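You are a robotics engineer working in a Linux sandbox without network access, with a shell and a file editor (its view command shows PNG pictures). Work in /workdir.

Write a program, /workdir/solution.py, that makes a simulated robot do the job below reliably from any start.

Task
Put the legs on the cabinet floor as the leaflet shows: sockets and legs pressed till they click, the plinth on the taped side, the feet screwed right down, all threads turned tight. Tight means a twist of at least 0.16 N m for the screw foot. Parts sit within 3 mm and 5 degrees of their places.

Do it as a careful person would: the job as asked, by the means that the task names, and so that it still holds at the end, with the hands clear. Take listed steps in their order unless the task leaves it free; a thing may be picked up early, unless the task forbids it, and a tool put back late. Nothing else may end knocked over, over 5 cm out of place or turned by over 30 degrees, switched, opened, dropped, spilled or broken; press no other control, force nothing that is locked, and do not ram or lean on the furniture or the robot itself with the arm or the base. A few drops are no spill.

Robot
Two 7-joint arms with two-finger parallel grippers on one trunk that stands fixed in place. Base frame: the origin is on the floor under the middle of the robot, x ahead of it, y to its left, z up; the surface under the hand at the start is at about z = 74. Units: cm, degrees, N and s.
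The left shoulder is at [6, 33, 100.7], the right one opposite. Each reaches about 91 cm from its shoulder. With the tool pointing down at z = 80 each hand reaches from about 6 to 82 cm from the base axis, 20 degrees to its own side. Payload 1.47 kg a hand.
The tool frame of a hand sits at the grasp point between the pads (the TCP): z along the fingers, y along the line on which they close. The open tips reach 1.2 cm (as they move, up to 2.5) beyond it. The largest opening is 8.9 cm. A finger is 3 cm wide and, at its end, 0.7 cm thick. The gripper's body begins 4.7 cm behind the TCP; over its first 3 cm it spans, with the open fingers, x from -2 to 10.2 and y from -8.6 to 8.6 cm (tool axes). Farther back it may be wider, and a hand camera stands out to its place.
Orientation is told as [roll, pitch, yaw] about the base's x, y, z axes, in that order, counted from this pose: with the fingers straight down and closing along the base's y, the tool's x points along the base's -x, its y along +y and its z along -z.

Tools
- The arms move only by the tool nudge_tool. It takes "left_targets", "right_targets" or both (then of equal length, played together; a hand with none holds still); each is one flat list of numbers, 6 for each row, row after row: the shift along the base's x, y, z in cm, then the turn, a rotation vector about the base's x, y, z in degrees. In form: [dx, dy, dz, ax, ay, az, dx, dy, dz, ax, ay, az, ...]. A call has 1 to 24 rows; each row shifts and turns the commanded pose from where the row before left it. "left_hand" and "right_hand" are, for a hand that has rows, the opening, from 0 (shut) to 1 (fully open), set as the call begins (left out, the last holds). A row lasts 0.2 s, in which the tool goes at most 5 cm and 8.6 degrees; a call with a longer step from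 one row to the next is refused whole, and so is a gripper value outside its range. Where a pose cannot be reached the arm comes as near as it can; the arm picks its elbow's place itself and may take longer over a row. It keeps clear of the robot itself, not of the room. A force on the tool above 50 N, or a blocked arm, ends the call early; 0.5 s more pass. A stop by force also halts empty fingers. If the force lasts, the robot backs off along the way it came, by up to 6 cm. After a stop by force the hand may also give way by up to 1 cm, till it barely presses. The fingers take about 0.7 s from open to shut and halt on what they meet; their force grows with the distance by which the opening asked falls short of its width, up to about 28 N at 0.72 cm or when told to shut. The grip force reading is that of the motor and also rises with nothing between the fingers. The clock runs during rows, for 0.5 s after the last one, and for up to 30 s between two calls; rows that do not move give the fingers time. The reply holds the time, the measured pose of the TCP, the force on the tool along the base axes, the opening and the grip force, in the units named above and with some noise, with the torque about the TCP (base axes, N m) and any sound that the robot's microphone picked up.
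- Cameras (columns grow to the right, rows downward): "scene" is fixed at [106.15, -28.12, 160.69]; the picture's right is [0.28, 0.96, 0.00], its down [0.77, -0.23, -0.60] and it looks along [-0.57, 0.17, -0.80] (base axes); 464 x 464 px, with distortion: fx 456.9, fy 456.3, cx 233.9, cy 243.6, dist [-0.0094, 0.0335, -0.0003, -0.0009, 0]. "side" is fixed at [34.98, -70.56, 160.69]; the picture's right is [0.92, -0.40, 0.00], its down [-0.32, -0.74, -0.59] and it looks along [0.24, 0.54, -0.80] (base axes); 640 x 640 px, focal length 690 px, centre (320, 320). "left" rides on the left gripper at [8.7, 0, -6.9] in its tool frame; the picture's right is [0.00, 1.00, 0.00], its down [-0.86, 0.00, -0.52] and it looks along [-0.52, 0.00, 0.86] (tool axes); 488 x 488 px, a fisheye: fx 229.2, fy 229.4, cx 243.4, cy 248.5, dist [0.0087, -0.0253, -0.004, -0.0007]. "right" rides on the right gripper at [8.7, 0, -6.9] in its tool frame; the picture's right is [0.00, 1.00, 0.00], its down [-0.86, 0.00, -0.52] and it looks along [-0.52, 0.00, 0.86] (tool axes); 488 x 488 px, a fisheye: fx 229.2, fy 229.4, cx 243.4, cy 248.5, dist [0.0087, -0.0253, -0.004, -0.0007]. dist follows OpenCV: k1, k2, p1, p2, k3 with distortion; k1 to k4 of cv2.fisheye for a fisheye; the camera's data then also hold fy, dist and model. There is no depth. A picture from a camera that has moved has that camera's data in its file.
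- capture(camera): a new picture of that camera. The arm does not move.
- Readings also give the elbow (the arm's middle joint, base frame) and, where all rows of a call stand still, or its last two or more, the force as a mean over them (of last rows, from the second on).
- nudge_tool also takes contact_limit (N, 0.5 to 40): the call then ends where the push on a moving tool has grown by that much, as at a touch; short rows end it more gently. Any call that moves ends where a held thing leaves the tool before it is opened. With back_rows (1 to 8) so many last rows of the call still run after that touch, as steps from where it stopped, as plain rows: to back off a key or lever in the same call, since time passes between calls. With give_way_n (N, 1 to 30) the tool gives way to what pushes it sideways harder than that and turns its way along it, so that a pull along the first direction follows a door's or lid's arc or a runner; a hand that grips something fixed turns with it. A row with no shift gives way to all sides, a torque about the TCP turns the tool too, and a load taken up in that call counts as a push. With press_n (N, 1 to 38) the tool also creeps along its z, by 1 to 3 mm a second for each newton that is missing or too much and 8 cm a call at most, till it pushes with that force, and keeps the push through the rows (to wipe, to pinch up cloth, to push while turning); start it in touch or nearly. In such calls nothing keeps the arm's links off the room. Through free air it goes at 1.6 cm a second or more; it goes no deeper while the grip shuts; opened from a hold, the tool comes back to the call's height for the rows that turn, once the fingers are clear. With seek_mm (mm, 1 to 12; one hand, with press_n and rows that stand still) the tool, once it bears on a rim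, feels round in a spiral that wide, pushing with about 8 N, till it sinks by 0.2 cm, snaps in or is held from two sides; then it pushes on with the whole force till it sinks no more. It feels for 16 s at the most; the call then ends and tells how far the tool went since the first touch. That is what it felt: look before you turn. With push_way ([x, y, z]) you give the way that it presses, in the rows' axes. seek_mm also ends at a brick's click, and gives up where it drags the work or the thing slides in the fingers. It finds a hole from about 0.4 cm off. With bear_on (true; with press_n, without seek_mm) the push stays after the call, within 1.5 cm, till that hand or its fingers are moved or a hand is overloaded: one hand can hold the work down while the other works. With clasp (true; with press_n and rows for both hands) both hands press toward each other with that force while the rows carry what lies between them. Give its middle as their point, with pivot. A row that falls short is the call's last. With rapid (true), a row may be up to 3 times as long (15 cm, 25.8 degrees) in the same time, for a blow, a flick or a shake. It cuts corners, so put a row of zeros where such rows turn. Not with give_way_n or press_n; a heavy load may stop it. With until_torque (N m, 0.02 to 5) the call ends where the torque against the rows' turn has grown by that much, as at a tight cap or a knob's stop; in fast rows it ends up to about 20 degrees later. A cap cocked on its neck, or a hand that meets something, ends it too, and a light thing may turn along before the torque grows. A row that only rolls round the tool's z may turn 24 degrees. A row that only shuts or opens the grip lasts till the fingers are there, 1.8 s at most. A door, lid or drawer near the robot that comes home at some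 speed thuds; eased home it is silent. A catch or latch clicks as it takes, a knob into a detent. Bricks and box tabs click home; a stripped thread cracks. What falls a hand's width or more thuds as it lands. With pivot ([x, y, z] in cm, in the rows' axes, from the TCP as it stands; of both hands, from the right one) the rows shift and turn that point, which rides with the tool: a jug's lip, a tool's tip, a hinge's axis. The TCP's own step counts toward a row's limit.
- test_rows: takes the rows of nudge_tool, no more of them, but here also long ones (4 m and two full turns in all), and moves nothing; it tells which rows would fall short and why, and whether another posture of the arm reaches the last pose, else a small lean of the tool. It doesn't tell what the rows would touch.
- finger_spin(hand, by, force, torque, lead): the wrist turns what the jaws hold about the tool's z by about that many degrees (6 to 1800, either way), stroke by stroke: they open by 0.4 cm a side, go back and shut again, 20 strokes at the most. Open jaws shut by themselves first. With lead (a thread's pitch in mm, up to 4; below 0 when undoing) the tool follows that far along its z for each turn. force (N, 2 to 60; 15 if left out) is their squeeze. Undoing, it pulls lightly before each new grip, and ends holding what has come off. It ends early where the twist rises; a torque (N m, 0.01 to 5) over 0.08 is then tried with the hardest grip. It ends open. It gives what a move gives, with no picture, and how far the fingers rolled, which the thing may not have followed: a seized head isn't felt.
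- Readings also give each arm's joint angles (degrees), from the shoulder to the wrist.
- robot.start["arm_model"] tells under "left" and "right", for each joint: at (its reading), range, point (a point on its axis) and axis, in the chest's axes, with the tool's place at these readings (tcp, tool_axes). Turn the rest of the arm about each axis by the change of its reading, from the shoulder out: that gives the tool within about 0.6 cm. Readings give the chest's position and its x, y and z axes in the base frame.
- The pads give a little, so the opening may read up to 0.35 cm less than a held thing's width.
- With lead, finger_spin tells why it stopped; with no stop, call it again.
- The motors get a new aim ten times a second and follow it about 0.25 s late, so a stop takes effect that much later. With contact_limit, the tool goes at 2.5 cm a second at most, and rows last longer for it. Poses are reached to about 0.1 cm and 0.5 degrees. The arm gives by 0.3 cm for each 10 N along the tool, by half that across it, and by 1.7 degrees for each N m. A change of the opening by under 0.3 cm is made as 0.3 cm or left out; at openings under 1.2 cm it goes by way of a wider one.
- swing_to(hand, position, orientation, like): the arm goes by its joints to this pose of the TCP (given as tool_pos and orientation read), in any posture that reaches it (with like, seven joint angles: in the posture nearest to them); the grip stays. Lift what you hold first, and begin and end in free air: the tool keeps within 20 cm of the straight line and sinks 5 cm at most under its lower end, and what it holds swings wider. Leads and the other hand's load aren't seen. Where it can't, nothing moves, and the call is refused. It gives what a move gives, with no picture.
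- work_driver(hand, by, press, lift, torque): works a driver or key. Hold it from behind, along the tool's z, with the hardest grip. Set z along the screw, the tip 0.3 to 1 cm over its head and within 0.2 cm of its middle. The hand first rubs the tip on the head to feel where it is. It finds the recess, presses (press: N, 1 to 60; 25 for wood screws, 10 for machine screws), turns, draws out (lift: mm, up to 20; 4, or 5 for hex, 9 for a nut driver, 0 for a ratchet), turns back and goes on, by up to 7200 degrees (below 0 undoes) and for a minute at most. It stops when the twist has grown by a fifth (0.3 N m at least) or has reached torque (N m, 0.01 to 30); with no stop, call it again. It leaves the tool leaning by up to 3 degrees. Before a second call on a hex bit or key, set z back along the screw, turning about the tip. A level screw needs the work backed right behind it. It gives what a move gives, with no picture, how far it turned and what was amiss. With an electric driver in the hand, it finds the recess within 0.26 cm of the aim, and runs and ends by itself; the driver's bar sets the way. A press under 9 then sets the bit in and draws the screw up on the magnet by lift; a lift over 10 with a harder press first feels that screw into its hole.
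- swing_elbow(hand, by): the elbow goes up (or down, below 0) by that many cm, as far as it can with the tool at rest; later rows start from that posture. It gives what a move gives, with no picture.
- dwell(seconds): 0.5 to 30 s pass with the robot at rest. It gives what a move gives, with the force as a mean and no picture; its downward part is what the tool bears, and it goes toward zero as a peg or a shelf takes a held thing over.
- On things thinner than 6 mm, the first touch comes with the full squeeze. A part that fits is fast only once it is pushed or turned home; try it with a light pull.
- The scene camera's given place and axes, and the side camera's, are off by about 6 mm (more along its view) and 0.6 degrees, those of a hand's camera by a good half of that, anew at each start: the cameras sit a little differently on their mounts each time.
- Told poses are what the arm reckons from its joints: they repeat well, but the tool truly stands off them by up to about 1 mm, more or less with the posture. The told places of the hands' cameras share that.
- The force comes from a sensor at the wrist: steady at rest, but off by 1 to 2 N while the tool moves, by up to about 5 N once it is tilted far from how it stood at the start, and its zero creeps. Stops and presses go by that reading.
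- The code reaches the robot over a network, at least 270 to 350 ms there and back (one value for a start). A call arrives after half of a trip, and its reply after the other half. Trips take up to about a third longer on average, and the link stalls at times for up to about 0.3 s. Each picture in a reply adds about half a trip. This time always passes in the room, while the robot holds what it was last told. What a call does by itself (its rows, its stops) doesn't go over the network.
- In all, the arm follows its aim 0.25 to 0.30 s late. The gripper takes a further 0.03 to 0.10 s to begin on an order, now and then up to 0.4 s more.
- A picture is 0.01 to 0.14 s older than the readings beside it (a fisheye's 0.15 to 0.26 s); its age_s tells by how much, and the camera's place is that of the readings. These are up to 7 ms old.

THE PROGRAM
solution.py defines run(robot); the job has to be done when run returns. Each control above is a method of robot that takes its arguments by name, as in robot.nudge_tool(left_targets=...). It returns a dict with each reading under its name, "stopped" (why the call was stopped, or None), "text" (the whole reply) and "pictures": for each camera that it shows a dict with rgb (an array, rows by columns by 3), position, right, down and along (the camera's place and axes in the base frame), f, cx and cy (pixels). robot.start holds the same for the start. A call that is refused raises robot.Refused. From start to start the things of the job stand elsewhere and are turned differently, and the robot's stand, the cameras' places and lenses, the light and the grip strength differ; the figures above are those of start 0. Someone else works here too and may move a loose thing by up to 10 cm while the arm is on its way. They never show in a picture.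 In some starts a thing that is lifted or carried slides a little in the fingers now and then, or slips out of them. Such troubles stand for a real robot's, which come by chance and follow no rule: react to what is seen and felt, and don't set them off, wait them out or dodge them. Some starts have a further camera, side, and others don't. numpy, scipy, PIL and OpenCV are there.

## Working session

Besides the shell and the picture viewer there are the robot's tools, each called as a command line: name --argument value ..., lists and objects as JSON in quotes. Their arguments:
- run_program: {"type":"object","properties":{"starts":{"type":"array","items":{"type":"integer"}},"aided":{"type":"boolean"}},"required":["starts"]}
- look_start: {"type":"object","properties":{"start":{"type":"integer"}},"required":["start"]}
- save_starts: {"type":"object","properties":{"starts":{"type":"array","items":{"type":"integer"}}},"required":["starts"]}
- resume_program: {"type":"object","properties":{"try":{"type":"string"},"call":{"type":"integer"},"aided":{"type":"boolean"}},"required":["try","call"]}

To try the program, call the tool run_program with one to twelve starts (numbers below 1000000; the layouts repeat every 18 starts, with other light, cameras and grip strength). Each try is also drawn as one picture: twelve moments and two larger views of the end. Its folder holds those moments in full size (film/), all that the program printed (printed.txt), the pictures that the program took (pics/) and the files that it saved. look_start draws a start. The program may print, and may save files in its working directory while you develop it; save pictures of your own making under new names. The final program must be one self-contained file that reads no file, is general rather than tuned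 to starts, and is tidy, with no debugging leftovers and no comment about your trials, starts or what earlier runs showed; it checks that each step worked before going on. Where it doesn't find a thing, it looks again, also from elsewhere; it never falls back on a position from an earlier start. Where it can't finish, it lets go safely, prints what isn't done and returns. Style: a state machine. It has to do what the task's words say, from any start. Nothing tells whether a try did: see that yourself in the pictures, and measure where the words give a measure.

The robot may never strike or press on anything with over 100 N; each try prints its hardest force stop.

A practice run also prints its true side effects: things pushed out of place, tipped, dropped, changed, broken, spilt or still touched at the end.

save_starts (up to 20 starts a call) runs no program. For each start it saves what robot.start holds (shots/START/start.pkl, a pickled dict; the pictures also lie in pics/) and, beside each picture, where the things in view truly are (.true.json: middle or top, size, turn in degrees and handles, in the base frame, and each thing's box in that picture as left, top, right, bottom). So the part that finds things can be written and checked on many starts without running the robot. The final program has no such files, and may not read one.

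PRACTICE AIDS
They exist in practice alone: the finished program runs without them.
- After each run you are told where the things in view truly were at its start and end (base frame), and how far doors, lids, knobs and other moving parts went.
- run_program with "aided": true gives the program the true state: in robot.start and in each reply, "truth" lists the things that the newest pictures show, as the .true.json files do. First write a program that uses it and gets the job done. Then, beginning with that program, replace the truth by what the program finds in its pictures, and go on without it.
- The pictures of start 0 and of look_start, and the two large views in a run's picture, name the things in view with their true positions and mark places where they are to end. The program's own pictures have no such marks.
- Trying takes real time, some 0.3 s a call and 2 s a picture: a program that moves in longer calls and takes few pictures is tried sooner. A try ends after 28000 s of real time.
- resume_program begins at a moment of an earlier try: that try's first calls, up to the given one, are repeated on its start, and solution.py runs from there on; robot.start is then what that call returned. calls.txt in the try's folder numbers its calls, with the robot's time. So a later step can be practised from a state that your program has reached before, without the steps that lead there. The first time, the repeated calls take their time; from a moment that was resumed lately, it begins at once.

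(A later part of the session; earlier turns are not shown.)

View /workdir/dev/v/a.png

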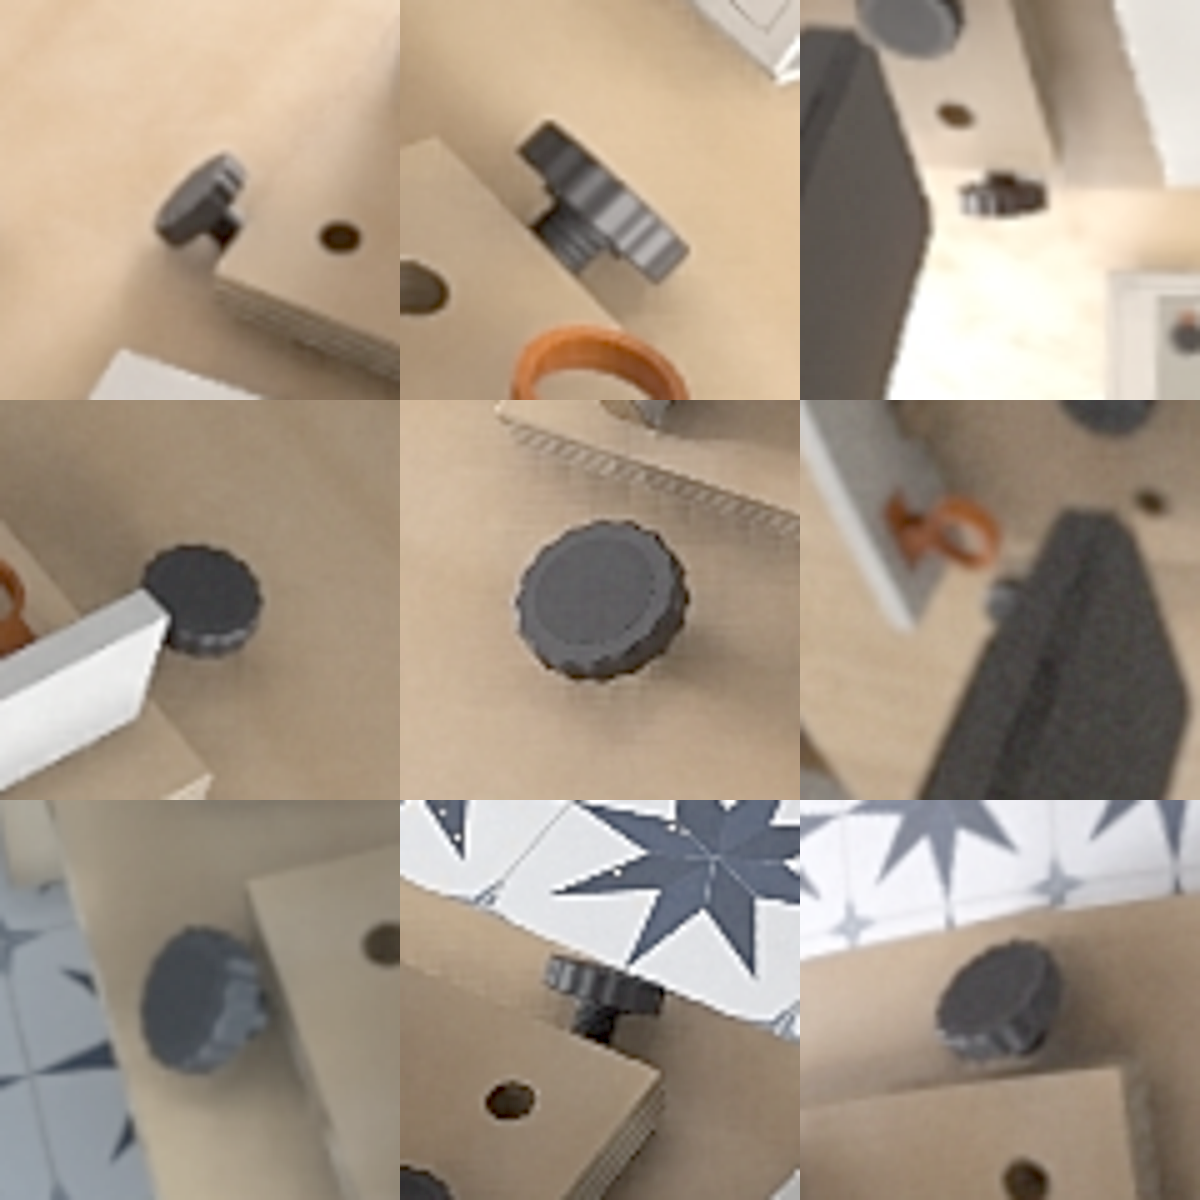

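```bash
cd /workdir; cat > dev/base0.py <<'EOF'
import math, time, pickle
import numpy as np
from scipy.spatial.transform import Rotation as Rot
R0 = np.diag([-1.0, 1.0, -1.0])
def rpy(r, p, y):
    return Rot.from_euler('xyz', [r, p, y], degrees=True).as_matrix() @ R0
class B:
    def __init__(s, robot):
        s.r = robot; s.last = robot.start; s.log = []; s.n=0
    def call(s, name, quiet=False, **kw):
        t = time.time()
        o = getattr(s.r, name)(**kw)
        if 'left_tool_pos' in o: s.last = o
        s.log.append((name, kw, {k: v for k, v in o.items() if k != 'pictures'}))
        s.n+=1
        if not quiet:
            print('---', s.n, name, {k: (v if not k.endswith('targets') else len(v)//6) for k, v in kw.items()}, 'real %.1f' % (time.time() - t), list(o.get('pictures', {})))
        return o
    def pose(s, h):
        return np.array(s.last[h + '_tool_pos'], float), rpy(*s.last[h + '_orientation'])
    def show(s, h):
        o=s.last
        print('   ', o['clock'], h, o[h+'_tool_pos'], o[h+'_orientation'], 'F', o[h+'_force'], 'T', o[h+'_torque'], 'w', o[h+'_width'], o[h+'_grasp_force'], 'q', o[h+'_joint angles'], 'stop', o['stopped'])
        ex=[l for l in o['text'].split('\n') if not (l.startswith(('left_','right_','chest','clock')))]
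        if ex: print('      ', ex)
    def go(s, h, p, R=None, step=4.0, ang=8.0, **kw):
        p0, Ra = s.pose(h)
        if R is None: R = Ra
        d = np.array(p, float) - p0
        w = np.degrees(Rot.from_matrix(R @ Ra.T).as_rotvec())
        n = max(1, math.ceil(max(np.linalg.norm(d) / step, np.linalg.norm(w) / ang)))
        row = list(np.r_[d, w] / n)
        while n > 0:
            k = min(n, 24); n -= k
            o = s.call('nudge_tool', **{h + '_targets': [float(x) for x in row] * k}, **kw)
            s.show(h)
            if o['stopped']: break
        return o
    def grip(s,h,v,n=4):
        o=s.call('nudge_tool', **{h + '_targets': [0.0]*6*n, h+'_hand':v}); s.show(h); return o
    def cap(s, c):
        return s.call('capture', camera=c)
    def save(s):
        pickle.dump(s.log, open('log.pkl', 'wb'))
EOF
cat > dev/e1.py <<'EOF'
def run(robot):
    b = B(robot)
    print([a for a in dir(robot) if not a.startswith('_')])
    print(robot.start.keys())
    print(robot.start.get('truth'))
    o = b.go('left', [56.5, 14, 95], rpy(0,0,0))
    print(o['text']); print(o.keys())
    o = b.cap('left'); print(o['text']); print(o.keys())
    b.go('left', [52.8, 19.3, 87], rpy(0,0,0)); b.cap('left')
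    b.go('left', [52.8, 19.3, 87], rpy(0,0,90)); b.cap('left')
    b.go('left', [52.8, 8.5, 87], rpy(0,0,90)); b.cap('left')
    b.go('left', [52.8, 19.3, 87], rpy(0,0,0))
    o=b.call('test_rows', left_targets=[0,0,0,0,0,170]); print(o['text']); print(o.keys())
    o=b.call('test_rows', left_targets=[0,0,0,0,0,-170]); print(o['text'])
    o=b.call('test_rows', right_targets=[0,0,0,0,0,170]); print(o['text'])
    o=b.call('test_rows', right_targets=[0,0,0,0,0,-170]); print(o['text'])
    b.go('right', [55, -15.5, 95], rpy(0,0,0)); b.cap('right')
    b.go('right', [50, -15.5, 85], rpy(0,0,0)); b.cap('right')
    b.go('right', [50, -15.5, 92], rpy(0,0,0))
    b.go('right', [56.5, -42, 92], rpy(0,0,0)); b.cap('right')
    b.go('right', [56.5, -46, 90], rpy(0,0,-90)); b.cap('right')
    b.save()
EOF
cat dev/base0.py dev/e1.py > solution.py
```

```text
(no output)
```

run_program --starts '[0]' --aided true

```text
start 0: the program ran to its end; ended at 31 s after 22 calls; force stops 0; side effects: none; picture: runs/003_start0/film.png
truly, at the start (base frame, cm): cabinet floor panel middle [55.1, -15.5, 74.9], turned 86.0 degrees; plinth board middle [56.5, -46.1, 79.8], turned 0.0 degrees; leg socket middle [45.4, 19.3, 77.2], turned -90.0 degrees; cabinet leg middle [45.4, 8.5, 79.3], turned -90.0 degrees; screw foot middle [45.4, -36.3, 76.3], turned -90.0 degrees; leg socket middle [52.8, 19.3, 77.2], turned -90.0 degrees; cabinet leg middle [52.8, 8.5, 79.3], turned -90.0 degrees; screw foot middle [52.8, -36.3, 76.3], turned -90.0 degrees; leg socket middle [60.2, 19.3, 77.2], turned -90.0 degrees; cabinet leg middle [60.2, 8.5, 79.3], turned -90.0 degrees; screw foot middle [60.2, -36.3, 76.3], turned -90.0 degrees; leg socket middle [67.6, 19.3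, 77.2], turned -90.0 degrees; cabinet leg middle [75.1, 14.7, 75.4], turned -6.0 degrees; screw foot middle [67.6, -36.3, 76.3], turned -90.0 degrees; leg board middle [56.5, 14.5, 75.2], turned -90.0 degrees; foot board middle [56.5, -42.5, 76.1], turned -90.0 degrees
truly, at the end (base frame, cm): cabinet floor panel middle [55.1, -15.5, 74.9], turned 86.0 degrees; plinth board middle [56.5, -46.1, 79.8], turned 0.0 degrees; leg socket middle [45.4, 19.3, 77.2], turned -90.0 degrees; cabinet leg middle [45.4, 8.5, 79.3], turned -90.0 degrees; screw foot middle [45.4, -36.3, 76.3], turned -90.0 degrees; leg socket middle [52.8, 19.3, 77.2], turned -90.0 degrees; cabinet leg middle [52.8, 8.5, 79.3], turned -90.0 degrees; screw foot middle [52.8, -36.3, 76.3], turned -90.0 degrees; leg socket middle [60.2, 19.3, 77.2], turned -90.0 degrees; cabinet leg middle [60.2, 8.5, 79.3], turned -90.0 degrees; screw foot middle [60.2, -36.3, 76.3], turned -90.0 degrees; leg socket middle [67.6, 19.3, 77.2], turned -90.0 degrees; cabinet leg middle [75.1, 14.7, 75.4], turned -6.0 degrees; screw foot middle [67.6, -36.3, 76.3], turned -90.0 degrees; leg board middle [56.5, 14.5, 75.2], turned -90.0 degrees; foot board middle [56.5, -42.5, 76.1], turned -90.0 degrees
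[0.3, 0.0, 0.2] T [0.0, 0.05, 0.0] w 8.87 0.0 q [32.5, 10.7, -16.6, 121.3, 4.1, 48.2, -166.5] stop None
       ["left joints allow a turn about the tool's z of: [10.0, -360.0]"]
--- 10 test_rows {'left_targets': 1} real 0.4 []
every row is in reach
dict_keys(['stopped', 'text', 'every row is in reach', 'truth', 'pictures'])
--- 11 test_rows {'left_targets': 1} real 0.4 []
left hand would fall short: row 1 (row 1: joint 7 at its end (1 is at the shoulder); short by 0.0 cm and 110.0 degrees; another posture of the arm reaches the last pose)
--- 12 test_rows {'right_targets': 1} real 0.5 []
right hand would fall short: row 1 (row 1: the arm would meet the robot's body; short by 0.0 cm and 82.0 degrees; another posture of the arm reaches the last pose)
--- 13 test_rows {'right_targets': 1} real 0.2 []
every row is in reach
--- 14 nudge_tool {'right_targets': 5} real 1.2 []
    17.9 right [55.03, -15.47, 95.07] [-0.1, 0.2, 0.0] F [0.1, -0.3, 0.4] T [0.05, -0.02, 0.01] w 8.87 0.0 q [75.4, 20.7, -63.0, 106.0, 20.2, 65.8, -174.7] stop None
       ["right joints allow a turn about the tool's z of: [360.0, 0.0]"]
--- 15 capture {'camera': 'right'} real 0.7 ['right']
--- 16 nudge_tool {'right_targets': 3} real 1.1 []
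    20.0 right [49.88, -15.49, 84.83] [0.0, 0.0, 0.1] F [0.0, -0.4, 0.2] T [0.07, 0.01, 0.0] w 8.87 0.0 q [73.6, 16.5, -53.5, 125.3, 18.4, 46.2, -171.8] stop None
       ["right joints allow a turn about the tool's z of: [360.0, -10.0]"]
--- 17 capture {'camera': 'right'} real 0.8 ['right']
--- 18 nudge_tool {'right_targets': 2} real 0.9 []
    21.8 right [50.01, -15.52, 92.08] [0.1, -0.1, 0.0] F [-0.2, 0.3, 0.1] T [-0.03, -0.01, -0.01] w 8.87 0.1 q [77.2, 6.3, -57.0, 120.7, 6.5, 55.9, -163.3] stop None
       ["right joints allow a turn about the tool's z of: [360.0, -10.0]"]
--- 19 nudge_tool {'right_targets': 7} real 2.2 []
    25.4 right [56.54, -41.76, 92.02] [0.0, 0.0, 0.1] F [0.4, -0.1, 0.4] T [0.02, 0.05, 0.0] w 8.87 0.1 q [-65.0, 20.3, 60.9, 111.0, -20.4, 60.4, -175.4] stop None
       ["right joints allow a turn about the tool's z of: [360.0, -20.0]"]
--- 20 capture {'camera': 'right'} real 0.8 ['right']
--- 21 nudge_tool {'right_targets': 12} real 2.5 []
    29.9 right [56.56, -46.18, 89.94] [0.0, -0.2, -90.2] F [0.0, 0.1, 0.2] T [0.0, 0.01, 0.0] w 8.87 0.0 q [-52.4, 17.9, 41.2, 110.8, -14.3, 56.3, -94.3] stop None
       ["right joints allow a turn about the tool's z of: [280.0, -110.0]"]
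--- 22 capture {'camera': 'right'} real 0.8 ['right']
```

```bash
cd /workdir; ls runs/003_start0 runs/003_start0/pics; head -c 5000 runs/003_start0/printed.txt | cut -c1-420; cat runs/003_start0/calls.txt | cut -c1-150 | head
```

```text
runs/003_start0:
calls.txt
film
film.png
log.pkl
pics
printed.txt
solution.py

runs/003_start0/pics:
000_left.json
000_left.png
000_right.json
000_right.png
000_scene.json
000_scene.png
000_side.json
000_side.png
002_left.json
002_left.png
004_left.json
004_left.png
007_left.json
007_left.png
009_left.json
009_left.png
017_right.json
017_right.png
020_right.json
020_right.png
024_right.json
024_right.png
026_right.json
026_right.png
['Refused', 'start']
dict_keys(['stopped', 'text', 'clock', 'left_tool_pos', 'left_orientation', 'left_force', 'left_torque', 'left_width', 'left_grasp_force', 'left_joint angles', 'left_elbow', 'right_tool_pos', 'right_orientation', 'right_force', 'right_torque', 'right_width', 'right_grasp_force', 'right_joint angles', 'right_elbow', 'chest position', 'chest axes', 'truth', 'pictures', 'arm_model'])
[{'name': 'cabinet floor panel', 'centre': [55.1, -15.5, 74.9], 'size': [28.0, 27.0, 1.8], 'yaw': 86.0, 'tilt': 0, 'foot_top_z': [74.0, 75.8]}, {'name': 'plinth board', 'centre': [56.5, -46.1, 79.8], 'size': [28.0, 7.2, 6.8], 'yaw': 0.0, 'tilt': 0, 'foot_top_z': [76.4, 83.2]}, {'name': 'leg socket', 'centre': [45.4, 19.3, 77.2], 'size': [5.8, 5.8, 3.9], 'yaw': -90.0, 'tilt': 0, 'foot_top_z': [75.3, 79.2]}, {'name': '
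--- 1 nudge_tool {'left_targets': 5} real 1.1 []
    1.8 left [56.6, 13.96, 95.04] [-0.1, 0.1, 0.0] F [0.0, -0.2, 0.0] T [0.04, 0.0, 0.0] w 8.87 0.0 q [36.3, 14.9, -17.6, 101.8, 5.1, 64.1, -162.9] stop None
       ["left joints allow a turn about the tool's z of: [10.0, -360.0]"]
clock: 1.8
left_tool_pos: [56.6, 13.96, 95.04]
left_orientation: [-0.1, 0.1, 0.0]
left_force: [0.0, -0.2, 0.0]
left_torque: [0.04, 0.0, 0.0]
left_width: 8.87
left_grasp_force: 0.0
left_joint angles: [36.3, 14.9, -17.6, 101.8, 5.1, 64.1, -162.9]
left_elbow: [16.9, 26.89, 127.7]
right_tool_pos: [41.81, -19.85, 107.9]
right_orientation: [0.0, -0.1, 0.0]
right_force: [0.0, 0.0, 0.4]
right_torque: [0.0, 0.01, -0.01]
right_width: 8.87
right_grasp_force: 0.1
right_joint angles: [80.8, -30.5, -46.0, 116.6, -21.6, 85.9, -139.4]
right_elbow: [7.81, -45.21, 127.79]
left joints allow a turn about the tool's z of: [10.0, -360.0]
chest position: [-0.01, 0.01, 100.69]
chest axes: [[1.0, 0.0, 0.0001], [0.0, 1.0, 0.0], [-0.0001, 0.0, 1.0]]
dict_keys(['stopped', 'text', 'clock', 'left_tool_pos', 'left_orientation', 'left_force', 'left_torque', 'left_width', 'left_grasp_force', 'left_joint angles', 'left_elbow', 'right_tool_pos', 'right_orientation', 'right_force', 'right_torque', 'right_width', 'right_grasp_force', 'right_joint angles', 'right_elbow', "left joints allow a turn about the tool's z of", 'chest position', 'chest axes', 'truth', 'pictures'])
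--- 2 capture {'camera': 'left'} real 0.8 ['left']
taken
dict_keys(['stopped', 'text', 'taken', 'truth', 'pictures'])
--- 3 nudge_tool {'left_targets': 3} real 1.0 []
    3.7 left [52.65, 19.27, 86.96] [-0.2, -0.1, 0.0] F [-0.2, 0.1, -0.1] T [-0.02, -0.02, 0.02] w 8.87 0.1 q [33.7, 10.5, -18.0, 121.7, 4.5, 48.2, -167.0] stop None
       ["left joints allow a turn about the tool's z of: [10.0, -360.0]"]
--- 4 capture {'camera': 'left'} real 0.7 ['left']
--- 5 nudge_tool {'left_targets': 12} real 2.0 []
    7.5 left [52.8, 19.3, 86.96] [0.2, 0.0, 90.0] F [0.0, 0.4, -0.5] T [-0.06, 0.0, 0.0] w 8.87 0.1 q [43.7, 11.8, -28.4, 121.1, 7.5, 48.9, -79.1] stop None
       ["left joints allow a turn about the tool's z of: [100.0, -290.0]"]
--- 6 capture {'camera': 'left'} real 0.8 ['left']
--- 7 nudge_tool {'left_targets': 3} real 1.4 []
    10.2 left [52.85, 8.59, 86.96] [0.2, 0.1, 89.9] F [0.1, -0.1, 0.0] T [0.01, 0.03, 0.0] w 8.87 0.0 q [48.0, 18.6, -22.3, 111.3, 9.1, 51.8, -69.0] stop None
       ["left joints allow 
1 1.8 s nudge_tool
2 2.1 s capture
3 3.7 s nudge_tool
4 4.0 s capture
5 7.5 s nudge_tool
6 7.8 s capture
7 10.2 s nudge_tool
8 10.5 s capture
9 14.7 s nudge_tool
10 15.1 s test_rows
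```

```bash
cd /workdir; cat > dev/mont.py <<'EOF'
import sys
from PIL import Image
def mont(files, out='dev/v/a.png', size=730, cols=2, gamma=0.75):
    rows=(len(files)+cols-1)//cols
    W=Image.new('RGB',(cols*size,rows*size))
    for i,f in enumerate(files):
        W.paste(Image.open(f).convert('RGB').resize((size,size),Image.BICUBIC).point(lambda v:255*(v/255)**gamma),((i%cols)*size,(i//cols)*size))
    W.save(out)
if __name__=='__main__':
    mont(sys.argv[4:],sys.argv[1],int(sys.argv[2]),int(sys.argv[3]))
EOF
python3 dev/mont.py dev/v/a.png 730 2 runs/003_start0/pics/00[2479]_left.png;  python3 dev/mont.py dev/v/b.png 730 2 runs/003_start0/pics/0[12]?_right.png
```

```text
(no output)
```

View /workdir/dev/v/a.png

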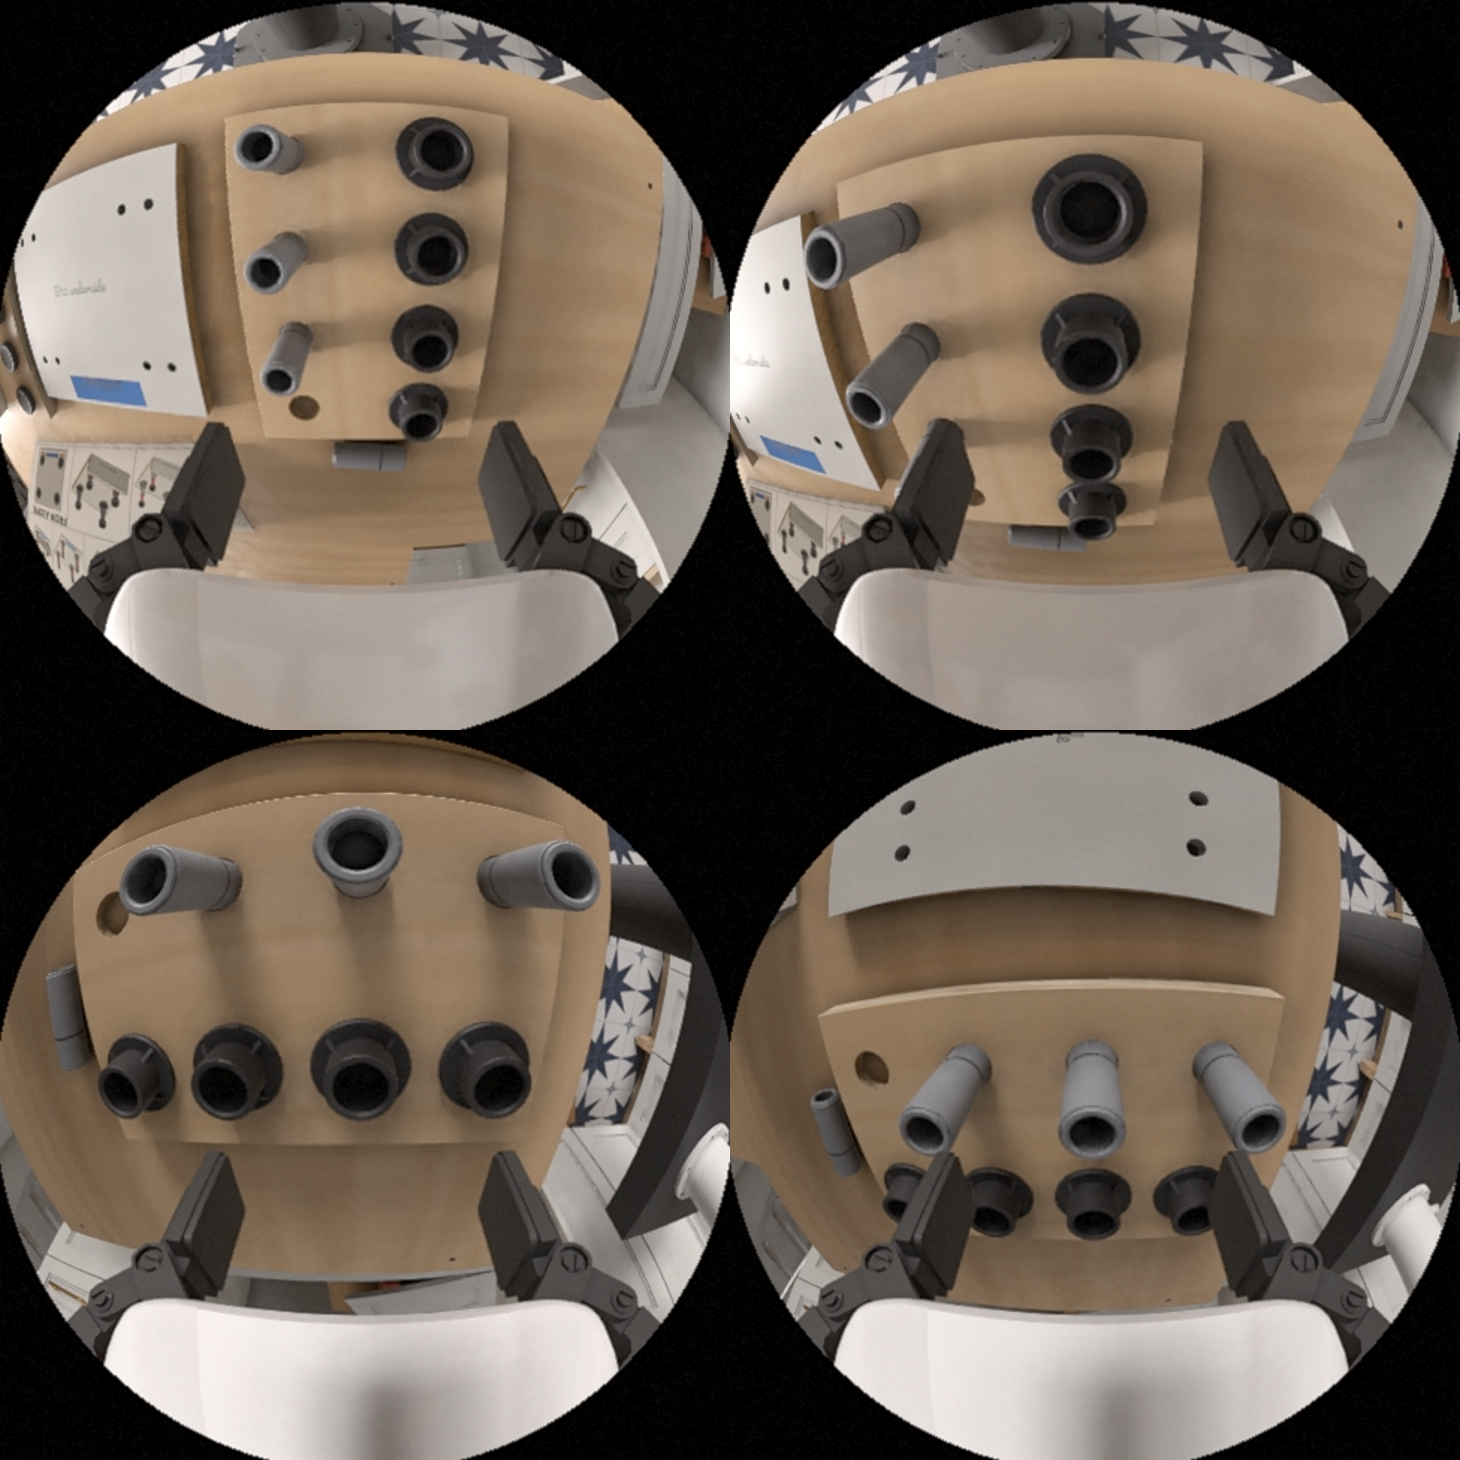

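View /workdir/dev/v/b.png

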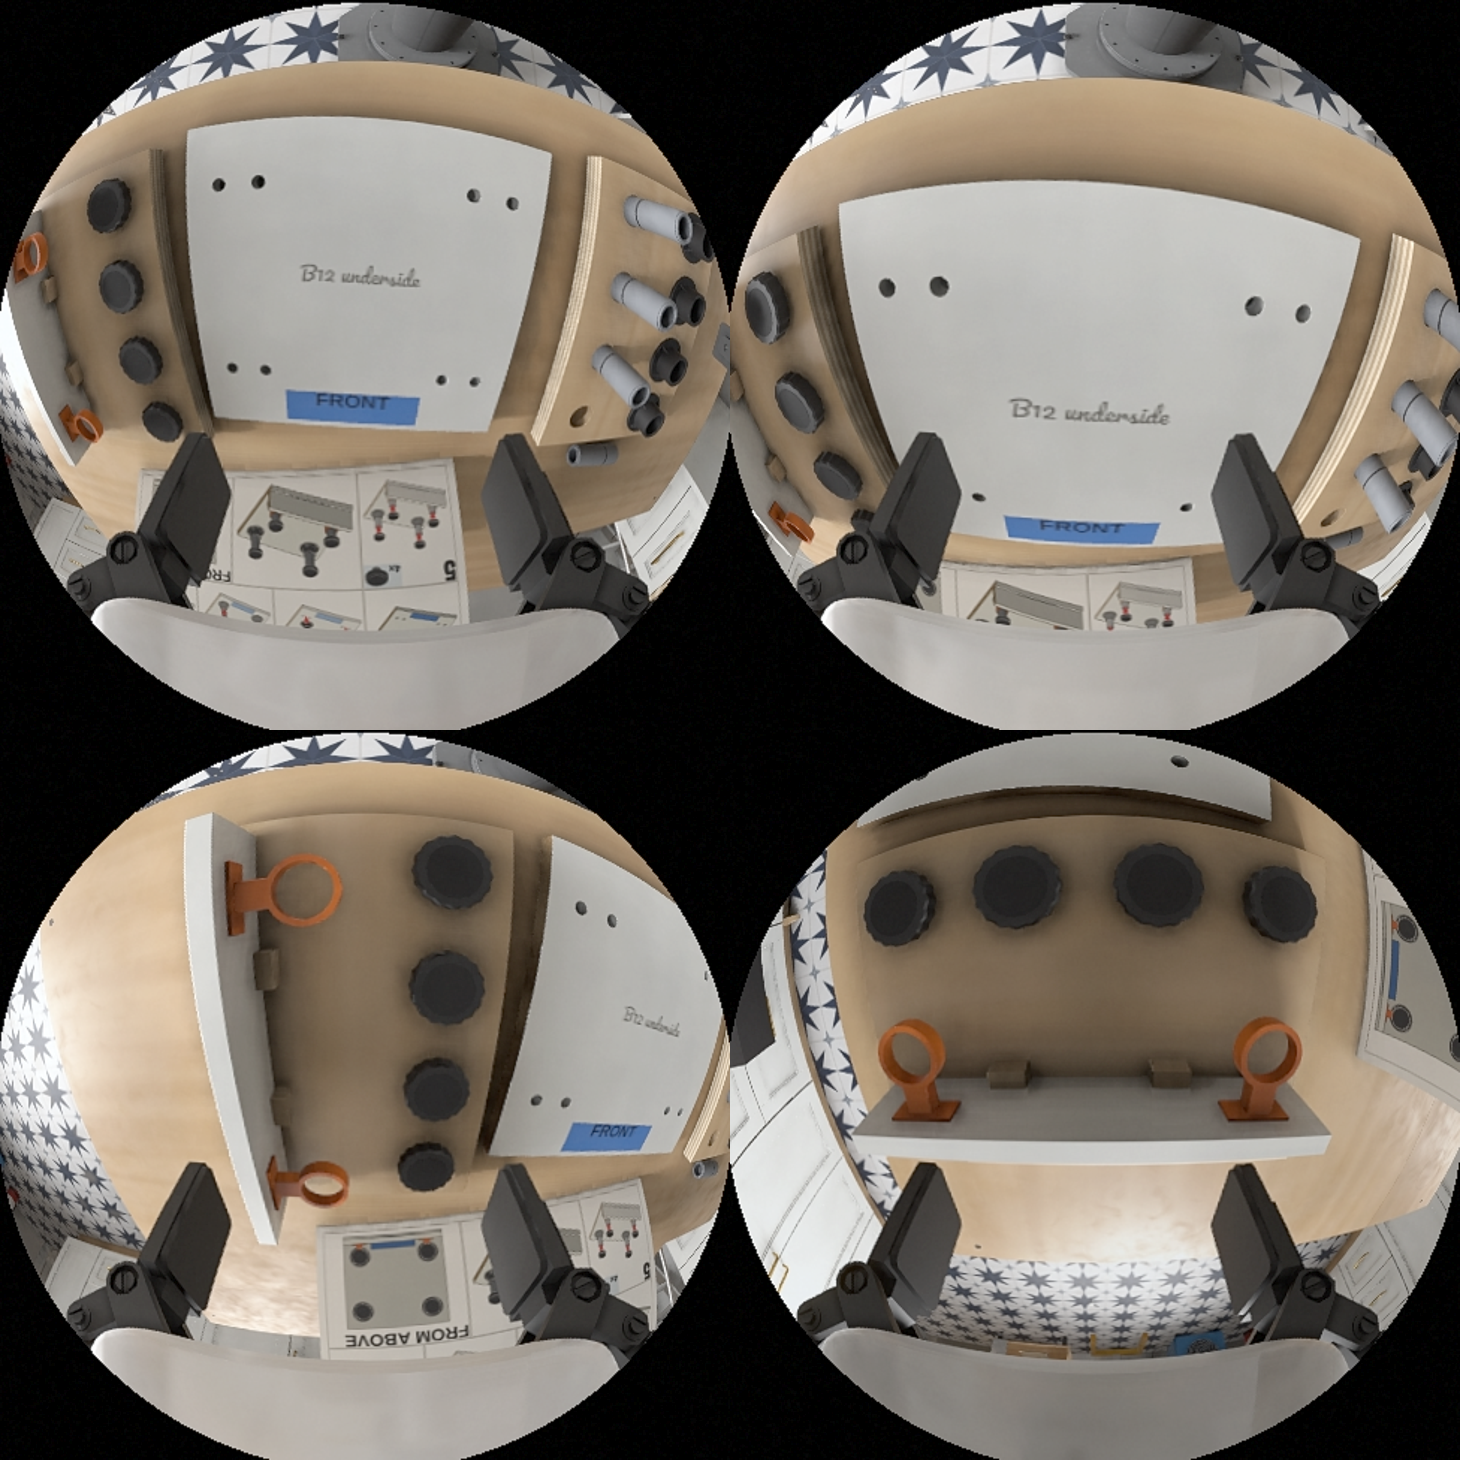

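```bash
cd /workdir; cat > dev/cam0.py <<'EOF'
import json, numpy as np, cv2
from PIL import Image
def load(f):
    d=json.load(open(f.replace('.png','.json'))); d['rgb']=np.array(Image.open(f).convert('RGB')); return d
def project(d,P):
    P=np.asarray(P,float); R=np.array([d['right'],d['down'],d['along']],float)
    X=(P-np.array(d['position']))@R.T
    x,y,z=X[...,0],X[...,1],X[...,2]
    fy=d.get('fy',d['f'])
    if d.get('model')=='fisheye':
        r=np.hypot(x,y)+1e-12; t=np.arctan2(r,z); k=d['dist']; t2=t*t
        td=t*(1+t2*(k[0]+t2*(k[1]+t2*(k[2]+t2*k[3]))))
        u=x/r*td; v=y/r*td
        u=np.where(t>1.25,-9,u)
    else:
        u=x/z; v=y/z
        if d.get('model')=='radial':
            k=d['dist']; r2=u*u+v*v; g=1+k[0]*r2+k[1]*r2*r2
            u,v=u*g+2*k[2]*u*v+k[3]*(r2+2*u*u), v*g+k[2]*(r2+2*v*v)+2*k[3]*u*v
    return np.stack([d['f']*u+d['cx'],fy*v+d['cy']],-1)
def plane(d,o,ex,ey,nx,ny,res):
    a,b=np.meshgrid((np.arange(nx)-(nx-1)/2)*res,(np.arange(ny)-(ny-1)/2)*res)
    P=np.array(o,float)+a[...,None]*np.array(ex,float)+b[...,None]*np.array(ey,float)
    uv=project(d,P).astype(np.float32)
    return cv2.remap(d['rgb'],uv[...,0],uv[...,1],cv2.INTER_CUBIC)
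def grid(im,res,step=1.0):
    im=im.copy(); ny,nx=im.shape[:2]
    for k in range(-100,100):
        for j in range(-100,100):
            x=(nx-1)/2+k*step/res; y=(ny-1)/2+j*step/res
            if 0<=x<nx and 0<=y<ny: cv2.circle(im,(int(round(x)),int(round(y))),2 if k%5==0 and j%5==0 else 1,(255,0,0) if k and j else (0,200,0),-1)
    return im
def gam(im,g=0.6): return (255*(im/255.)**g).astype(np.uint8)
EOF
cat > /tmp/m.py <<'EOF'
import sys; sys.path.insert(0,'dev')
from cam0 import *
from scipy import ndimage as ni
for f in ['017_right','020_right']:
    d=load(f'runs/003_start0/pics/{f}.png')
    a=np.radians(86); ex=[np.cos(a),np.sin(a),0]; ey=[np.sin(a),-np.cos(a),0]
    im=plane(d,[55.1,-15.5,75.8],ex,ey,700,700,0.05)
    g=im.mean(2); bg=ni.median_filter(g[::4,::4],15); bg=cv2.resize(bg,(700,700))
    l,n=ni.label(g<0.75*bg)
    for i in range(1,n+1):
        A=(l==i).sum()*0.0025
        if 0.5<A<1.3:
            c=(np.array(ni.center_of_mass(l==i))[::-1]-349.5)*0.05; print(f,c.round(2),'dia',round(2*np.sqrt(A/np.pi),2))
    if f=='017_right': A0=grid(im,0.05)
d=load('runs/003_start0/pics/000_side.png')
d=load('shots/0/pics/000_side.png')
B0=grid(gam(plane(d,[75,-15,74],[0,-1,0],[-1,0,0],700,700,0.1)),0.1,5)
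Image.fromarray(np.hstack([A0,B0])).save('dev/v/a.png')
EOF
python3 /tmp/m.py
```

```text
017_right [ 17.38 -13.  ] dia 1.1
017_right [-14.92 -11.58] dia 1.0
017_right [-11.76  -9.05] dia 1.15
017_right [-8.5  -9.07] dia 1.14
017_right [ 7.63 -9.11] dia 1.12
017_right [10.91 -9.11] dia 1.13
017_right [-4.23 -1.85] dia 1.12
017_right [-11.73   7.25] dia 1.15
017_right [7.6  7.24] dia 1.07
017_right [-8.48  7.26] dia 1.11
017_right [10.89  7.23] dia 1.09
017_right [-0.39 10.1 ] dia 1.23
017_right [5.47 9.72] dia 1.02
017_right [-3.36  9.97] dia 1.06
017_right [-1.93 10.01] dia 1.27
017_right [-16.78  16.26] dia 0.87
020_right [-15.2  -12.44] dia 0.95
020_right [ 7.82 -8.88] dia 1.12
020_right [11.16 -8.89] dia 1.12
020_right [-11.9   -8.83] dia 1.16
020_right [-8.59 -8.83] dia 1.15
020_right [-4.24 -1.5 ] dia 1.17
020_right [-16.1    2.43] dia 0.82
020_right [15.92  5.88] dia 1.11
020_right [-8.54  7.71] dia 1.16
020_right [7.8  7.72] dia 1.11
020_right [-6.12 10.33] dia 1.18
020_right [ 5.64 10.28] dia 1.03
020_right [-3.37 10.55] dia 1.04
020_right [-0.32 10.68] dia 1.22
020_right [-1.9  10.58] dia 1.26
020_right [-6.44 12.69] dia 0.84
```

View /workdir/dev/v/a.png

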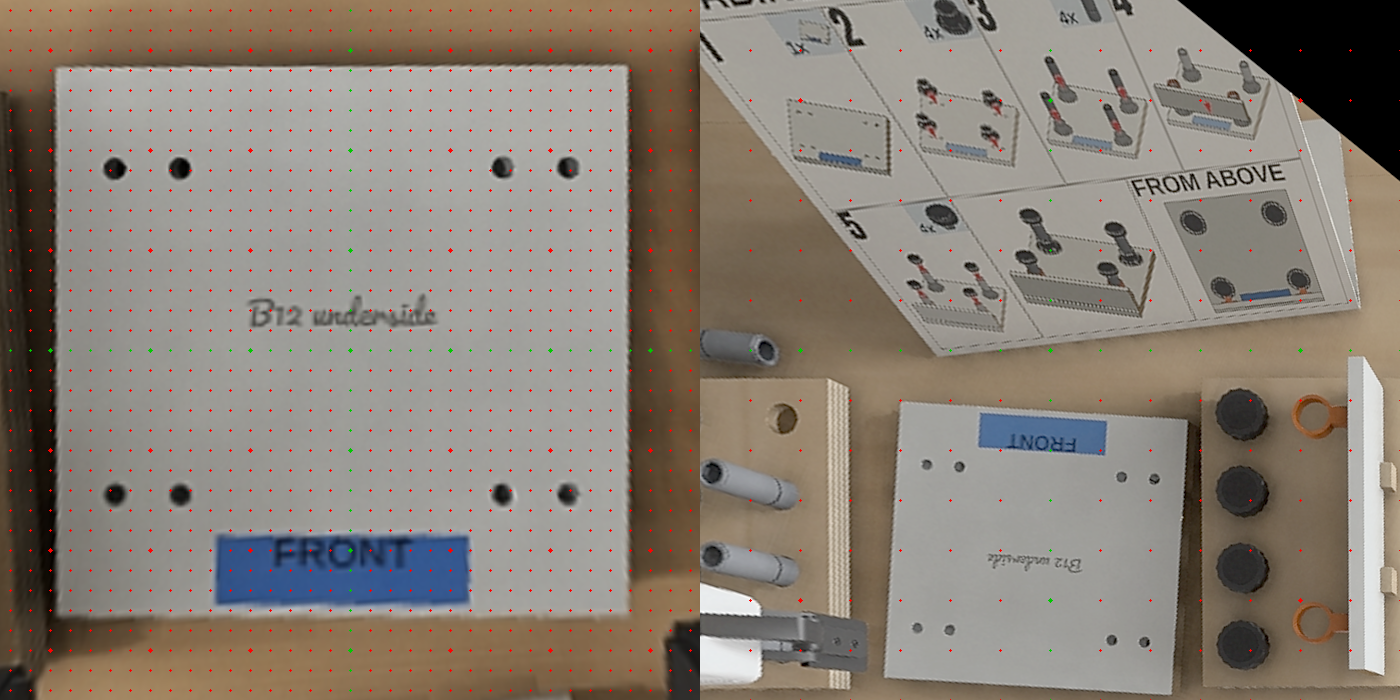

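```bash
cd /workdir; cat >> dev/base0.py <<'EOF'
def touch(b,h,dist,lim=3,step=0.25):
    n=min(24,math.ceil(dist/step))
    o=b.call('nudge_tool', **{h+'_targets':[0,0,-dist/n,0,0,0]*n}, contact_limit=lim); b.show(h); return o
def press(b,h,f,n=8,**kw):
    o=b.call('nudge_tool', **{h+'_targets':[0.0]*6*n}, press_n=f,**kw); b.show(h); return o
def rel(b,h,d,**kw):
    p,R=b.pose(h); return b.go(h,p+np.array(d,float),R,**kw)
def tr(o,name):
    print('      T',[(t['centre'],t['yaw'],t['tilt']) for t in o.get('truth',[]) if name in t['name']])
EOF
cat > dev/e2.py <<'EOF'
def run(robot):
    b = B(robot); h='left'; R=rpy(0,0,90)
    b.go('right',[45,-40,100],rpy(0,0,0))
    b.go(h, [55, -8, 92], R)
    for w in (1.0,0.8,0.6,0.45,0.33,0.17,0.0):
        b.go(h,[55,-8,79.5],R,**{h+'_hand':w}); b.grip(h,w,2)
        touch(b,h,3.5,2,0.15)
    b.go(h, [55, -8, 92], R, left_hand=0.7)
    R=rpy(0,0,180)
    b.go(h, [50, 0, 92], rpy(0,0,135))
    b.go(h,[45.4,19.3,90],R); b.go(h,[45.4,19.3,79.5],R,step=2);  b.go(h,[45.4,19.3,79.5],R); b.cap(h)
    b.grip(h,0,5); b.cap(h)
    rel(b,h,[0,0,2],step=0.5)
    b.go(h,[45.4,19.3,92],R); b.cap(h)
    b.go(h,[48.3,-3.6,100],R)
    b.go('right',[48.3,-22,92],rpy(0,0,-90)); 
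    b.go('right',[48.3,-18,98],rpy(60,0,0)@R0@rpy(0,0,-90)); b.cap('right')
    b.go('right',[48.3,-30,98],rpy(0,0,-90))
    b.go(h,[48.3,-3.6,82],R);b.go(h,[48.3,-3.6,81],R); b.cap(h)
    touch(b,h,3,3,0.125); b.cap(h)
    press(b,h,10); press(b,h,20); press(b,h,30); press(b,h,38)
    tr(b.cap(h),'socket')
    b.grip(h,0.7); b.go(h,[48.3,-3.6,92],R); tr(b.cap(h),'socket')
    b.go(h,[45.4,8.5,92],R); b.go(h,[45.4,8.5,82.5],R,step=2); b.go(h,[45.4,8.5,82.5],R)
    b.grip(h,0,5); b.cap(h)
    rel(b,h,[0,0,2],step=0.5)
    b.go(h,[45.4,8.5,92],R)
    b.go(h,[48.3,-3.6,92],R); b.go(h,[48.3,-3.6,86.5],R);b.go(h,[48.3,-3.6,86.5],R); b.cap(h)
    touch(b,h,4,3,0.2); b.cap(h)
    press(b,h,10); press(b,h,20); press(b,h,30); press(b,h,38)
    b.grip(h,0.7); b.go(h,[48.3,-3.6,92],R); tr(b.cap(h),'leg')
    b.save()
EOF
cat dev/base0.py dev/e2.py > solution.py
```

```text
(no output)
```

run_program --starts '[6]' --aided true

```text
start 6: the program ran to its end; ended at 141 s after 72 calls; force stops 0; side effects: none; picture: runs/004_start6/film.png
truly, at the start (base frame, cm): cabinet floor panel middle [55.8, -13.1, 74.9], turned -90.0 degrees; plinth board middle [57.4, -45.2, 79.8], turned 5.0 degrees; leg socket middle [45.4, 19.3, 77.2], turned -90.0 degrees; cabinet leg middle [45.4, 8.5, 79.3], turned -90.0 degrees; screw foot middle [45.4, -36.5, 76.3], turned -85.0 degrees; leg socket middle [52.8, 19.3, 77.2], turned -90.0 degrees; cabinet leg middle [52.8, 8.5, 79.3], turned -90.0 degrees; screw foot middle [52.8, -35.9, 76.3], turned -85.0 degrees; leg socket middle [60.2, 19.3, 77.2], turned -90.0 degrees; cabinet leg middle [60.2, 8.5, 79.3], turned -90.0 degrees; screw foot middle [60.2, -35.2, 76.3], turned -85.0 degrees; leg socket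 middle [67.6, 19.3, 77.2], turned -90.0 degrees; cabinet leg middle [74.6, 12.2, 75.4], turned -6.0 degrees; screw foot middle [67.5, -34.5, 76.3], turned -85.0 degrees; leg board middle [56.5, 14.5, 75.2], turned -90.0 degrees; foot board middle [57.1, -41.7, 76.1], turned -85.0 degrees
truly, at the end (base frame, cm): cabinet floor panel middle [55.8, -13.1, 74.9], turned -90.0 degrees; plinth board middle [57.4, -45.2, 79.8], turned 5.0 degrees; leg socket middle [48.3, -3.7, 76.6], turned -90.0 degrees; cabinet leg middle [48.3, -3.7, 80.1], turned -90.0 degrees; screw foot middle [45.4, -36.5, 76.3], turned -85.0 degrees; leg socket middle [52.8, 19.3, 77.2], turned -90.0 degrees; cabinet leg middle [52.8, 8.5, 79.3], turned -90.0 degrees; screw foot middle [52.8, -35.9, 76.3], turned -85.0 degrees; leg socket middle [60.2, 19.3, 77.2], turned -90.0 degrees; cabinet leg middle [60.2, 8.5, 79.3], turned -90.0 degrees; screw foot middle [60.2, -35.2, 76.3], turned -85.0 degrees; leg socket middle [67.6, 19.3, 77.2], turned -90.0 degrees; cabinet leg middle [74.6, 12.2, 75.4], turned -6.0 degrees; screw foot middle [67.5, -34.5, 76.3], turned -85.0 degrees; leg board middle [56.5, 14.5, 75.2], turned -90.0 degrees; foot board middle [57.1, -41.7, 76.1], turned -85.0 degrees
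ine, as far along as the tool got
       ["left joints allow a turn about the tool's z of: [250.0, -170.0]", "stopped in row 9 (left hand): the force on the tool changed by as much as was asked; the commanded pose now lies on the row's line, as far along as the tool got"]
--- 65 capture {'camera': 'left'} real 1.2 ['left']
--- 66 nudge_tool {'left_targets': 8, 'press_n': 10} real 4.5 []
    126.9 left [48.34, -3.65, 83.4] [0.0, 0.3, -179.7] F [-3.8, 2.2, 11.6] T [0.08, 0.21, 0.01] w 2.84 28.1 q [53.7, 26.5, -14.4, 105.4, 8.3, 48.9, 35.7] stop None
       ["left joints allow a turn about the tool's z of: [250.0, -170.0]"]
--- 67 nudge_tool {'left_targets': 8, 'press_n': 20} real 4.7 []
    129.4 left [48.35, -3.66, 83.38] [0.0, 0.4, -179.6] F [-6.4, 5.3, 20.0] T [0.2, 0.24, 0.04] w 2.84 28.1 q [53.8, 26.5, -14.4, 105.5, 8.1, 48.7, 35.9] stop None
       ["left joints allow a turn about the tool's z of: [250.0, -170.0]"]
--- 68 nudge_tool {'left_targets': 8, 'press_n': 30} real 5.0 []
    132.0 left [48.45, -3.64, 82.97] [0.1, 0.9, -179.6] F [-10.3, 9.3, 30.4] T [0.24, 0.05, 0.02] w 2.84 27.7 q [53.8, 26.9, -14.4, 105.8, 8.0, 47.6, 36.0] stop None
       ["left joints allow a turn about the tool's z of: [250.0, -170.0]", 'heard: snap']
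--- 69 nudge_tool {'left_targets': 8, 'press_n': 38} real 4.7 []
    134.5 left [48.77, -3.65, 81.14] [0.2, 1.1, -179.6] F [-6.2, 7.4, 30.6] T [0.26, 0.06, -0.02] w 2.81 28.1 q [53.3, 28.9, -13.9, 106.0, 8.7, 45.2, 35.4] stop None
       ["left joints allow a turn about the tool's z of: [250.0, -170.0]"]
--- 70 nudge_tool {'left_targets': 4, 'left_hand': 0.7} real 3.3 []
    137.5 left [48.77, -3.64, 81.15] [0.2, 1.1, -179.6] F [-0.5, 0.3, 0.4] T [-0.05, -0.06, 0.0] w 6.2 0.1 q [53.2, 28.8, -13.8, 106.2, 8.5, 45.0, 35.6] stop None
       ["left joints allow a turn about the tool's z of: [250.0, -170.0]"]
--- 71 nudge_tool {'left_targets': 3} real 1.4 []
    139.8 left [47.73, -3.58, 90.0] [-0.4, -1.0, 179.7] F [0.0, 0.2, -0.1] T [-0.02, 0.01, 0.0] w 6.2 0.1 q [53.4, 21.0, -14.0, 101.4, 6.1, 59.3, 36.8] stop None
       ["left joints allow a turn about the tool's z of: [220.0, -170.0]"]
--- 72 capture {'camera': 'left'} real 0.8 ['left']
      T [([48.3, -3.7, 76.6], -90.0, 0), ([48.3, -3.7, 80.1], -90.0, 0), ([52.8, 19.3, 77.2], -90.0, 0), ([52.8, 8.5, 79.3], -90.0, 0), ([60.2, 19.3, 77.2], -90.0, 0), ([60.2, 8.5, 79.3], -90.0, 0), ([67.6, 19.3, 77.2], -90.0, 0), ([74.6, 12.2, 75.4], -6.0, 90), ([56.5, 14.5, 75.2], -90.0, 0)]
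```

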